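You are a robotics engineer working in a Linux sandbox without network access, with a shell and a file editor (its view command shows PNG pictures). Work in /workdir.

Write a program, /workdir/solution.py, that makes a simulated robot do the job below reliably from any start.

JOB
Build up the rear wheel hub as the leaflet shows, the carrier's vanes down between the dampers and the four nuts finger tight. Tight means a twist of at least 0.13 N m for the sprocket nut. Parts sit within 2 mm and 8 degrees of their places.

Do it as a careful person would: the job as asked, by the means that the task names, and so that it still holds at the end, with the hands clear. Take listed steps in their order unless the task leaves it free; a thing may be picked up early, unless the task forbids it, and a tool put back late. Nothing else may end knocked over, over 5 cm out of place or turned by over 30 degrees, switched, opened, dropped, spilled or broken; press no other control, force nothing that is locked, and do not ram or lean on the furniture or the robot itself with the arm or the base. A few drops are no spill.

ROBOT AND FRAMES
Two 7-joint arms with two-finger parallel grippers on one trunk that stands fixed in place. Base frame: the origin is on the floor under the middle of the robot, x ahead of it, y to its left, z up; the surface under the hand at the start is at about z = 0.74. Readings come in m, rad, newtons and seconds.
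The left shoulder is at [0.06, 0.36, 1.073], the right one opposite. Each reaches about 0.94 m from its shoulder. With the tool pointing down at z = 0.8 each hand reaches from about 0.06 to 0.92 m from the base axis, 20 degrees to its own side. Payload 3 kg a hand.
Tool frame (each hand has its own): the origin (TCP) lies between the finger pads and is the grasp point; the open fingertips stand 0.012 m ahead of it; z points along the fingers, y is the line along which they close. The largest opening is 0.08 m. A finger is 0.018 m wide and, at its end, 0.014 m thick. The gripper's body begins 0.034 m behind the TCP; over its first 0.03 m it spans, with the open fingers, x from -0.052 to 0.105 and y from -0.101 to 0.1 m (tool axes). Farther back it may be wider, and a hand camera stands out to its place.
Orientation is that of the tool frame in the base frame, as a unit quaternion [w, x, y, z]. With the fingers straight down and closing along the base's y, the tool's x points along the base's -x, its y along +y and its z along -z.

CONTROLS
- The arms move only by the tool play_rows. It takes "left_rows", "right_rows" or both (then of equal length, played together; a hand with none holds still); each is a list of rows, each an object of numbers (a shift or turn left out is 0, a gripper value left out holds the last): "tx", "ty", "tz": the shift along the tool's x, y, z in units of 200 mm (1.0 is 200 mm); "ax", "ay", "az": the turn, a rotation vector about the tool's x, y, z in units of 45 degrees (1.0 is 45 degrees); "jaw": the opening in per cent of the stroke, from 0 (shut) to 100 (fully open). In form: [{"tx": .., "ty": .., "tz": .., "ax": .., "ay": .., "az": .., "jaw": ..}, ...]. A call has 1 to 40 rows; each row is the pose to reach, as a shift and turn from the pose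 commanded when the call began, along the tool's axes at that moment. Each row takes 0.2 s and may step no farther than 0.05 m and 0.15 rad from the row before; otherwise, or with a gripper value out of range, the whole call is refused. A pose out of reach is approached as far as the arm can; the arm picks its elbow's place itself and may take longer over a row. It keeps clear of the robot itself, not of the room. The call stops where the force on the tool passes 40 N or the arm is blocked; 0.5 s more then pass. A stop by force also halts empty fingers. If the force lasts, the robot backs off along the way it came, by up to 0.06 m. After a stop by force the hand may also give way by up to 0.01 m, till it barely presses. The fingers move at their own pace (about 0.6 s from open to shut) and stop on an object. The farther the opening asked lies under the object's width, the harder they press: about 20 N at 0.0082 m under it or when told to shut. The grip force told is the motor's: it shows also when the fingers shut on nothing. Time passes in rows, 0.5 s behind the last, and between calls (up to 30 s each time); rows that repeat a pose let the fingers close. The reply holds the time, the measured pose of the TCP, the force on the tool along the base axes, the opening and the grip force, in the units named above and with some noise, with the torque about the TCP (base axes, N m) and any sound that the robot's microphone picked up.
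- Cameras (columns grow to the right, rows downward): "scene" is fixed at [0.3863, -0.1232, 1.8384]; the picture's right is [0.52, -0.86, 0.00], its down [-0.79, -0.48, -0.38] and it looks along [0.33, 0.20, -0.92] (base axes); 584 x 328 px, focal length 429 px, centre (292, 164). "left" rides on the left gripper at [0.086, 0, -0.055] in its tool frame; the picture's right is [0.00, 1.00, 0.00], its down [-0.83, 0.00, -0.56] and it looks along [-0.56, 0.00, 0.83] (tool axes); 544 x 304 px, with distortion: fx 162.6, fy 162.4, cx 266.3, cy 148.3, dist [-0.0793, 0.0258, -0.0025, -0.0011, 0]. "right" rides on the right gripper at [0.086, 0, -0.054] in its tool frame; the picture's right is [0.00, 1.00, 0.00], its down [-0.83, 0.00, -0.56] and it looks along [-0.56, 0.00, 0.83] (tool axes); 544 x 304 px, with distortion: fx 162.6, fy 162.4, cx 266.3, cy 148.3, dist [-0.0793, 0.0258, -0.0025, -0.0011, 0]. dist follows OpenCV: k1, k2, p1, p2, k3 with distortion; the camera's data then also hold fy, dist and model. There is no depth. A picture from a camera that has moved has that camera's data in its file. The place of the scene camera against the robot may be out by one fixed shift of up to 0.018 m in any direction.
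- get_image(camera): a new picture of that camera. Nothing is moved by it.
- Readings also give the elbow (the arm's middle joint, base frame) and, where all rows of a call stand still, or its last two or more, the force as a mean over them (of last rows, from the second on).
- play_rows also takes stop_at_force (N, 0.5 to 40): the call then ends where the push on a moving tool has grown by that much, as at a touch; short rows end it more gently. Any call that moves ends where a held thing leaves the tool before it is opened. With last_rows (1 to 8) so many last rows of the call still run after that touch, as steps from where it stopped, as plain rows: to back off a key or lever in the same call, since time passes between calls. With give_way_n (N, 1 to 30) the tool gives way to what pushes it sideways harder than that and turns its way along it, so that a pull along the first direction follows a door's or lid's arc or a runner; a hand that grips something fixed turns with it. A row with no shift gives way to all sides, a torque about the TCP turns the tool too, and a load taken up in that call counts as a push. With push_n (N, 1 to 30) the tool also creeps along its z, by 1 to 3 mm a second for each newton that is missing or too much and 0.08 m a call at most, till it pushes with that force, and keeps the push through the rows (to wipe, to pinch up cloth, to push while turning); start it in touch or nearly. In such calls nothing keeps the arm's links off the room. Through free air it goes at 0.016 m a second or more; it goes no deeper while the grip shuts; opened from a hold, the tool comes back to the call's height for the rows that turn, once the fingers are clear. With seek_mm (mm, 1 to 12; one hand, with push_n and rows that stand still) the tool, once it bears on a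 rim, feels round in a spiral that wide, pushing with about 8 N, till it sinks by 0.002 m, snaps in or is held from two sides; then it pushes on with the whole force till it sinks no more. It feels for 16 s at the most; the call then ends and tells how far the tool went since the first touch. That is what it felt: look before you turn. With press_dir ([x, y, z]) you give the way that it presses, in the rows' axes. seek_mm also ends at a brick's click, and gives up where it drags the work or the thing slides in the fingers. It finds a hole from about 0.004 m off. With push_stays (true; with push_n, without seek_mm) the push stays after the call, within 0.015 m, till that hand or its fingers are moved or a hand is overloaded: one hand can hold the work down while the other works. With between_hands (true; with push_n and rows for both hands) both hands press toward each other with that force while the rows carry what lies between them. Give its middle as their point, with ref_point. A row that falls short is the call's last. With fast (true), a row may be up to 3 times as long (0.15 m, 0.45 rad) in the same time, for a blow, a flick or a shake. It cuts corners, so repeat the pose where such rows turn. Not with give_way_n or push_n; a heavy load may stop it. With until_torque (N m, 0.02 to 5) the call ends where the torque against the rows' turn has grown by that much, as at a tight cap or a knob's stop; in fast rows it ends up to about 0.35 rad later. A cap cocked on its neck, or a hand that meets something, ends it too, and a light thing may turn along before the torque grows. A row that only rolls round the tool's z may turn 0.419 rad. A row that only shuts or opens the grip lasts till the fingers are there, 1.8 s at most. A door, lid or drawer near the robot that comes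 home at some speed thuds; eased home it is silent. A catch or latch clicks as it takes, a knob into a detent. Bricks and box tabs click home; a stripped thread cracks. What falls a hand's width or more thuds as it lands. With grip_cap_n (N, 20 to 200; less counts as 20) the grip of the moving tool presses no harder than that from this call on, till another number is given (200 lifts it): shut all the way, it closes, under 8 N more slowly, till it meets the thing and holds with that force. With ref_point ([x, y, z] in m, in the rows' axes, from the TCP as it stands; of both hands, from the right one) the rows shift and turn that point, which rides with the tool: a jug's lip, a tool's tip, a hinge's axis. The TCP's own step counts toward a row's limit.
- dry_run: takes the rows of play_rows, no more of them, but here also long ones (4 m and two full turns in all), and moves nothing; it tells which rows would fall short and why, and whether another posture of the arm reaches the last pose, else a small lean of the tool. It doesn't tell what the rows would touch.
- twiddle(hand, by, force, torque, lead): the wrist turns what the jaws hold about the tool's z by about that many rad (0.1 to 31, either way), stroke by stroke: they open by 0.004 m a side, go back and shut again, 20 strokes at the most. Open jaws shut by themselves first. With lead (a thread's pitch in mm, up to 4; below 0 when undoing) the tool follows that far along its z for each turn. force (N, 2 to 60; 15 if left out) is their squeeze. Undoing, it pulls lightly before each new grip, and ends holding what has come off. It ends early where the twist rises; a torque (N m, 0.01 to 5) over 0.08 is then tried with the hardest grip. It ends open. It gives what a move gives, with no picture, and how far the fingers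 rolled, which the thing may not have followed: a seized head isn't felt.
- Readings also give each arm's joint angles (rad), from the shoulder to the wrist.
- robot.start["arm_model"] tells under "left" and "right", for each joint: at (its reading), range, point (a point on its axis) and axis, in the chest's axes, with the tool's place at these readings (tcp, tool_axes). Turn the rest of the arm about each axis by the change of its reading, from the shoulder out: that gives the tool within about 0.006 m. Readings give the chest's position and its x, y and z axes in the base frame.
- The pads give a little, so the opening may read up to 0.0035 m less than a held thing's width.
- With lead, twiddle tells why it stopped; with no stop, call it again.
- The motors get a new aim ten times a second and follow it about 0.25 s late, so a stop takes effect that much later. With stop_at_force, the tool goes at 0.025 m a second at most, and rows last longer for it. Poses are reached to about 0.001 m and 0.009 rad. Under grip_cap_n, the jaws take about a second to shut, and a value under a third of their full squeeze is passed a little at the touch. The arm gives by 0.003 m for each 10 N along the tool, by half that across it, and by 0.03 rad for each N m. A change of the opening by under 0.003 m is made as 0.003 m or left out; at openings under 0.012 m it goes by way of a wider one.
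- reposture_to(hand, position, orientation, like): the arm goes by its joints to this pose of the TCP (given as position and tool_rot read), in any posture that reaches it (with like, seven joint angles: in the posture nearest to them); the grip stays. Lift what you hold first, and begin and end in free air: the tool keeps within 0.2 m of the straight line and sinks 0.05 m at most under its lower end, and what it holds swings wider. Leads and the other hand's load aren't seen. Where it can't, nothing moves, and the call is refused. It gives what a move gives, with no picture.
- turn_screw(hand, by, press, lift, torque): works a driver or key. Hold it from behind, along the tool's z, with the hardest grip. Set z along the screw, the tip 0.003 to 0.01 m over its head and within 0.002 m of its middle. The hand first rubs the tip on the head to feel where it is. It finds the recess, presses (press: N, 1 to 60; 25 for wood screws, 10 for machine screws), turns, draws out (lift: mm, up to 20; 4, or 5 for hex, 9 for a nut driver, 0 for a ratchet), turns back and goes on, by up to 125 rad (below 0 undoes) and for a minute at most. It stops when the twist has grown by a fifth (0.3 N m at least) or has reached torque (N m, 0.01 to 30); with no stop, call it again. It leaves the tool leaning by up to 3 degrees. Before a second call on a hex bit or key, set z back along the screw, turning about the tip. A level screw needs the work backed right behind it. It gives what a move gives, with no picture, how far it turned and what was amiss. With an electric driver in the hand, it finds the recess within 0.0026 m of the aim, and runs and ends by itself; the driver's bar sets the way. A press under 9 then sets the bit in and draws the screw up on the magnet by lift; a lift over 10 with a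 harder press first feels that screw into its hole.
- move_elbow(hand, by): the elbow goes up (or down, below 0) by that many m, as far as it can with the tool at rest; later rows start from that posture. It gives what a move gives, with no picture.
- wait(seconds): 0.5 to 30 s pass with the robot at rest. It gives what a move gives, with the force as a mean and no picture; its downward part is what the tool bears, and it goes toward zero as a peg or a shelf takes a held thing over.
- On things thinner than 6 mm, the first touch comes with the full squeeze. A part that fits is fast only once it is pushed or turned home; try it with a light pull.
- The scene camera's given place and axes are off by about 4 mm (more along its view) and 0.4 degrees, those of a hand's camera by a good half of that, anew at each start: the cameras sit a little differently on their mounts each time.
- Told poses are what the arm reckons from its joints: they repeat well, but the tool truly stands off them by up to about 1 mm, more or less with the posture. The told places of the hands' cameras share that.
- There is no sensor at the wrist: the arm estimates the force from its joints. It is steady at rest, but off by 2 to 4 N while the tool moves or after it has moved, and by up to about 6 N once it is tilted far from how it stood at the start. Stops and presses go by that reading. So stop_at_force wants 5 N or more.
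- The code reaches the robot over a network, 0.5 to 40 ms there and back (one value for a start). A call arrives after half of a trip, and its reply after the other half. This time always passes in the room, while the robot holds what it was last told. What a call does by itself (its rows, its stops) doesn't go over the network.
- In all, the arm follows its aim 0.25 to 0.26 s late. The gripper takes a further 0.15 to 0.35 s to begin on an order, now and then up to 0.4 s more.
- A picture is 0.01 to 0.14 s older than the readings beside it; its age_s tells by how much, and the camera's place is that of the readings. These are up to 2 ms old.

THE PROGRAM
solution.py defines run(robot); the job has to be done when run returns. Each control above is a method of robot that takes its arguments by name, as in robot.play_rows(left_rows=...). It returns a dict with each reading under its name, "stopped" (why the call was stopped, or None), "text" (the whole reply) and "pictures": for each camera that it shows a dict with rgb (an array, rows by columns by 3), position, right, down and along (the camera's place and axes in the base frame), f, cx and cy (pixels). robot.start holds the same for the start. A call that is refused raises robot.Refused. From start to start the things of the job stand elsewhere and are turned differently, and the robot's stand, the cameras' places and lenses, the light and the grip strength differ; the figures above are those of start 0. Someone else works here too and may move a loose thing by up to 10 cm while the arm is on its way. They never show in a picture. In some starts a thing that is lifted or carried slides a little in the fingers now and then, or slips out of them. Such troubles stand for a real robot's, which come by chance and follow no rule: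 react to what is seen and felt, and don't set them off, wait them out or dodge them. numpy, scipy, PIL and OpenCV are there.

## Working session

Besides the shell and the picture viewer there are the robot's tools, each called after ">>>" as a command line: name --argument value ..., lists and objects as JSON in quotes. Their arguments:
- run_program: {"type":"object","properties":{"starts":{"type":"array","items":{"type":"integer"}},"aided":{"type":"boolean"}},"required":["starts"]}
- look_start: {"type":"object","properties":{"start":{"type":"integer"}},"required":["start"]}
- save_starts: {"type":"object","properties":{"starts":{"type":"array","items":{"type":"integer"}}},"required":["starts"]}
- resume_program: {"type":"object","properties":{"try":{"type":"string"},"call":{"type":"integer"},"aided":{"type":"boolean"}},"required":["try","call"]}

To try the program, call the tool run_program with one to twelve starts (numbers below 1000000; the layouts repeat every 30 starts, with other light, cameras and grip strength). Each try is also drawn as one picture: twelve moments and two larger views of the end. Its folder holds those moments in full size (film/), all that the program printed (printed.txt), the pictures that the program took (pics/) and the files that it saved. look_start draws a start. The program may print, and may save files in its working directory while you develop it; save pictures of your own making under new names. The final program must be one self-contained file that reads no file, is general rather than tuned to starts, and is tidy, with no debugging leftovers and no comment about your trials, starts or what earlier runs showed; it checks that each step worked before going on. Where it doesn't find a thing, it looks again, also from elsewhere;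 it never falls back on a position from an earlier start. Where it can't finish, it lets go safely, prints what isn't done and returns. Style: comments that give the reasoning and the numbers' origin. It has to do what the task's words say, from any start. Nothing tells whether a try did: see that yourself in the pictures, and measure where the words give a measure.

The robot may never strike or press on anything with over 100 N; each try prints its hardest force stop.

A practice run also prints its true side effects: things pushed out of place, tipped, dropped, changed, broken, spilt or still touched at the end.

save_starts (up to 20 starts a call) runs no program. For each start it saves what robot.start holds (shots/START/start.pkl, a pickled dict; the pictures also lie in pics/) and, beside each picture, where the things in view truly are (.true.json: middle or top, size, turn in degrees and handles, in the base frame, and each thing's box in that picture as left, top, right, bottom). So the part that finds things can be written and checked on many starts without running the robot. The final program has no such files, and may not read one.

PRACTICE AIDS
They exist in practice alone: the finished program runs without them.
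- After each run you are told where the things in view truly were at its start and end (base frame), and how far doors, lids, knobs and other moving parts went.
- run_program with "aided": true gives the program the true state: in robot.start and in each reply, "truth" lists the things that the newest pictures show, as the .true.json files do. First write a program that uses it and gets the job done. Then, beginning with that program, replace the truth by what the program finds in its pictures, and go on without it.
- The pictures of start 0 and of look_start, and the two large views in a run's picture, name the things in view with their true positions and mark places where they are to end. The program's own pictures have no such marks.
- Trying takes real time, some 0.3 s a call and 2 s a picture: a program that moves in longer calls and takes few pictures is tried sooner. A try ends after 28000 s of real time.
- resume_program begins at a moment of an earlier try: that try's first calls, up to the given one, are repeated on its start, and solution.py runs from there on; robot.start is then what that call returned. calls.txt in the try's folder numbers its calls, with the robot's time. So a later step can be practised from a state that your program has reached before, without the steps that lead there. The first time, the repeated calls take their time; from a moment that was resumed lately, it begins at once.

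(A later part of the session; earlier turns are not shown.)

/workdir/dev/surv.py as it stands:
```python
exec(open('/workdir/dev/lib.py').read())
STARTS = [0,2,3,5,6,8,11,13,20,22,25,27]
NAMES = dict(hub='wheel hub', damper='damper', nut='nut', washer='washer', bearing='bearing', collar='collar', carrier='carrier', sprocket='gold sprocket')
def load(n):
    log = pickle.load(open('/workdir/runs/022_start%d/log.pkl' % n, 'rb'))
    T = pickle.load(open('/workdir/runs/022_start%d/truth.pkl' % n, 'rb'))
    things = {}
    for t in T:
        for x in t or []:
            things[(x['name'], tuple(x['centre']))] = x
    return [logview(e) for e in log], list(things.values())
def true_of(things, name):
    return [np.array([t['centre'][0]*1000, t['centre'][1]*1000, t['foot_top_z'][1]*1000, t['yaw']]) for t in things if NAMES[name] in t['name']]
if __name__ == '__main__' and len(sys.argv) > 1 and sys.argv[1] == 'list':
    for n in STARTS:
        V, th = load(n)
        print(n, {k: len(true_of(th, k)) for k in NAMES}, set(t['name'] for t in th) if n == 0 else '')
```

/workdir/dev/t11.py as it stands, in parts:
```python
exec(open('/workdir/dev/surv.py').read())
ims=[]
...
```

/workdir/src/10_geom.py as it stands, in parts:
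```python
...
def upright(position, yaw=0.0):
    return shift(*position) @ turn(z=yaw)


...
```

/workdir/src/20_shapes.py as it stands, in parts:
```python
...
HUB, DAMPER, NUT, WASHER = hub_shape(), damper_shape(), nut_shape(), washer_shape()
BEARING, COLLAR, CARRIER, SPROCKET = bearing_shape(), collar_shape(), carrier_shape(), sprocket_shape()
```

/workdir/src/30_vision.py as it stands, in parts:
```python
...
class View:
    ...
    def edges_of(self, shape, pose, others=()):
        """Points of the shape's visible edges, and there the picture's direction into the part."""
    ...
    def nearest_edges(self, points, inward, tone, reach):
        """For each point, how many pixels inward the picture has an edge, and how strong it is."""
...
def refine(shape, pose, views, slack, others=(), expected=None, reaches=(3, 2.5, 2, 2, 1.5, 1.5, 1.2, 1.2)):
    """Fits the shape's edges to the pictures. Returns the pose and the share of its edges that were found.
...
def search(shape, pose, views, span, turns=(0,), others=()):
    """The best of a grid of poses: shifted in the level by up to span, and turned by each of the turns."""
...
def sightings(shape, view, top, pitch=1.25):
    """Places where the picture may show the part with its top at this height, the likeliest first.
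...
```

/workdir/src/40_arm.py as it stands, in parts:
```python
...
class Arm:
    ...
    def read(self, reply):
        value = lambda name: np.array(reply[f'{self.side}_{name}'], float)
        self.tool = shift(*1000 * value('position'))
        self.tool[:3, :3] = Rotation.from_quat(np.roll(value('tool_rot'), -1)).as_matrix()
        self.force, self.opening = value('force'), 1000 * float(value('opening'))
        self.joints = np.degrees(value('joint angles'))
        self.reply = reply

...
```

View /workdir/tmp/a.png

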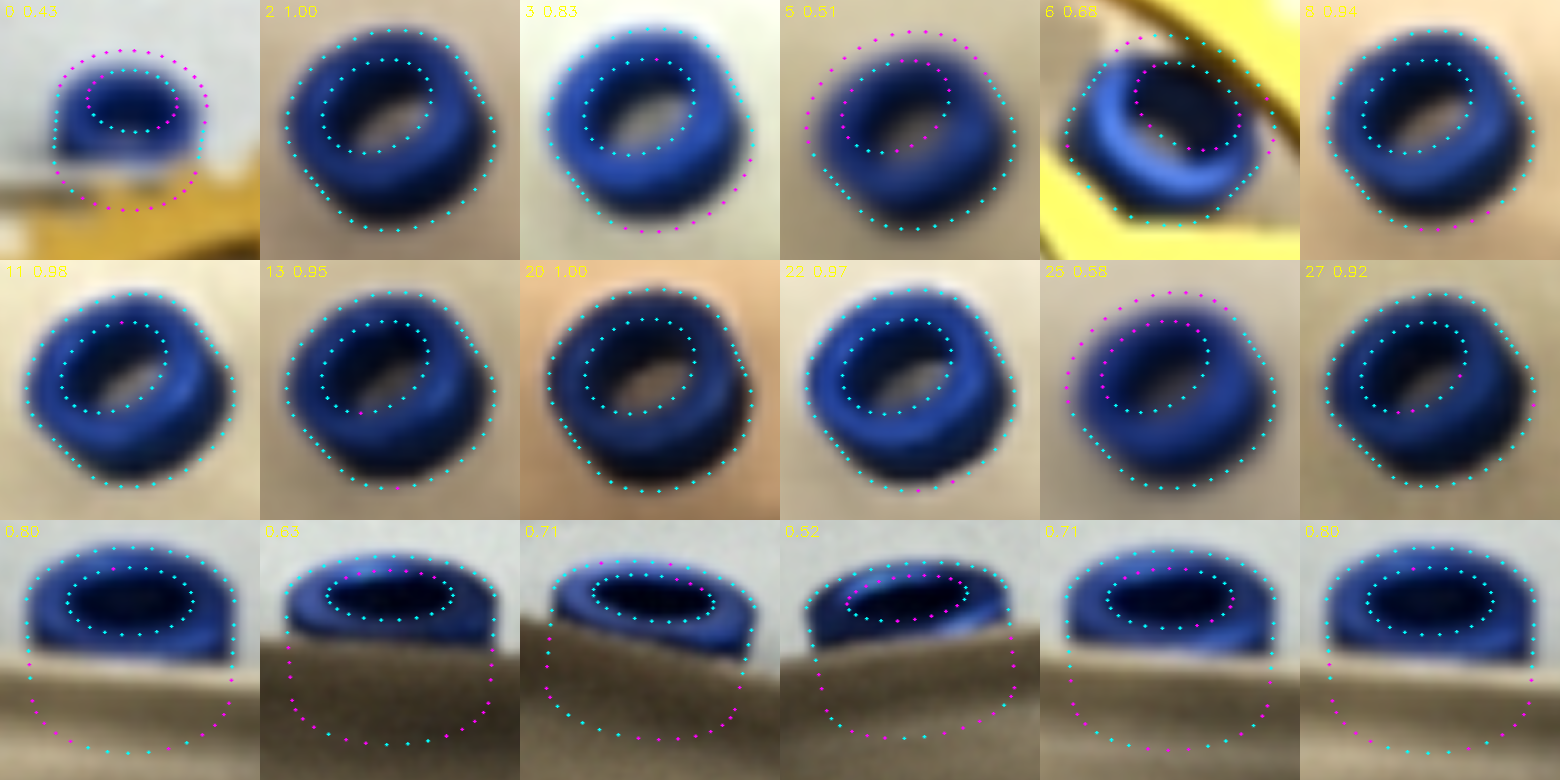

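```bash
cd /workdir; cat > dev/t12.py <<'EOF'
exec(open('/workdir/dev/surv.py').read())
for n in STARTS:
    V,th=load(n); row=[]
    for name,sh,k in (('damper',DAMPER,0),('collar',COLLAR,6)):
        v=V[k]; base=v.image.copy(); o=[]
        ps=sightings(sh,v,740+sh.top)[:4 if name=='damper' else 1]
        Ts=[search(sh,upright(p),[v],8,range(0,360,15) if sh.period else (0,)) for p in ps]
        for g in (1,1.6,2.2):
            v.image=(255*(base.clip(0)/255)**g).astype(np.float32); offs=[]
            for T in Ts:
                T,q=refine(sh,T,[v],(5,5,.5,.3,.3,10),reaches=(5,5,4,4,4))
                P,inw=v.edges_of(sh,T)
                if name=='collar':
                    m=np.linalg.norm(P[:,:2]-T[:2,3],axis=1)>10; P,inw=P[m],inw[m]
                off,st=v.nearest_edges(P,inw,sh.tone,2.5); offs+=list(off[st>3])
            o.append('%5.2f(%.2f)'%(np.mean(offs),np.std(offs)))
        row.append(name+' '+' '.join(o))
    print(n,*row)
EOF
python dev/t12.py
```

```text
0 damper  0.04(0.12) -0.19(0.12) -0.35(0.16) collar  1.17(0.81)  0.60(0.78)  0.43(0.80)
2 damper -0.03(0.13) -0.19(0.14) -0.31(0.17) collar  0.15(0.14) -0.08(0.14) -0.24(0.17)
3 damper -0.06(0.12) -0.20(0.15) -0.31(0.22) collar  0.50(0.19)  0.25(0.17)  0.10(0.17)
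5 damper  0.11(0.37) -0.14(0.38) -0.30(0.36) collar  0.79(0.81)  0.39(0.33)  0.13(0.24)
6 damper  0.24(0.14)  0.08(0.11) -0.03(0.12) collar -0.09(0.73) -0.28(0.69) -0.37(0.72)
8 damper  0.12(0.14) -0.17(0.17) -0.38(0.30) collar  0.33(0.19)  0.13(0.17) -0.02(0.16)
11 damper  0.46(0.15)  0.24(0.14)  0.09(0.16) collar  0.20(0.25)  0.03(0.19) -0.11(0.15)
13 damper  0.10(0.12) -0.07(0.11) -0.20(0.14) collar  0.31(0.23)  0.13(0.19) -0.01(0.21)
20 damper  0.09(0.10) -0.08(0.11) -0.21(0.16) collar  0.00(0.20) -0.15(0.17) -0.28(0.17)
22 damper  0.25(0.17)  0.08(0.17) -0.06(0.28) collar  0.22(0.17)  0.07(0.17) -0.05(0.17)
25 damper -0.12(0.13) -0.36(0.17) -0.52(0.26) collar  0.64(0.54)  0.26(0.28)  0.01(0.21)
27 damper  0.09(0.10) -0.11(0.10) -0.25(0.14) collar  0.37(0.34)  0.17(0.18)  0.03(0.14)
```

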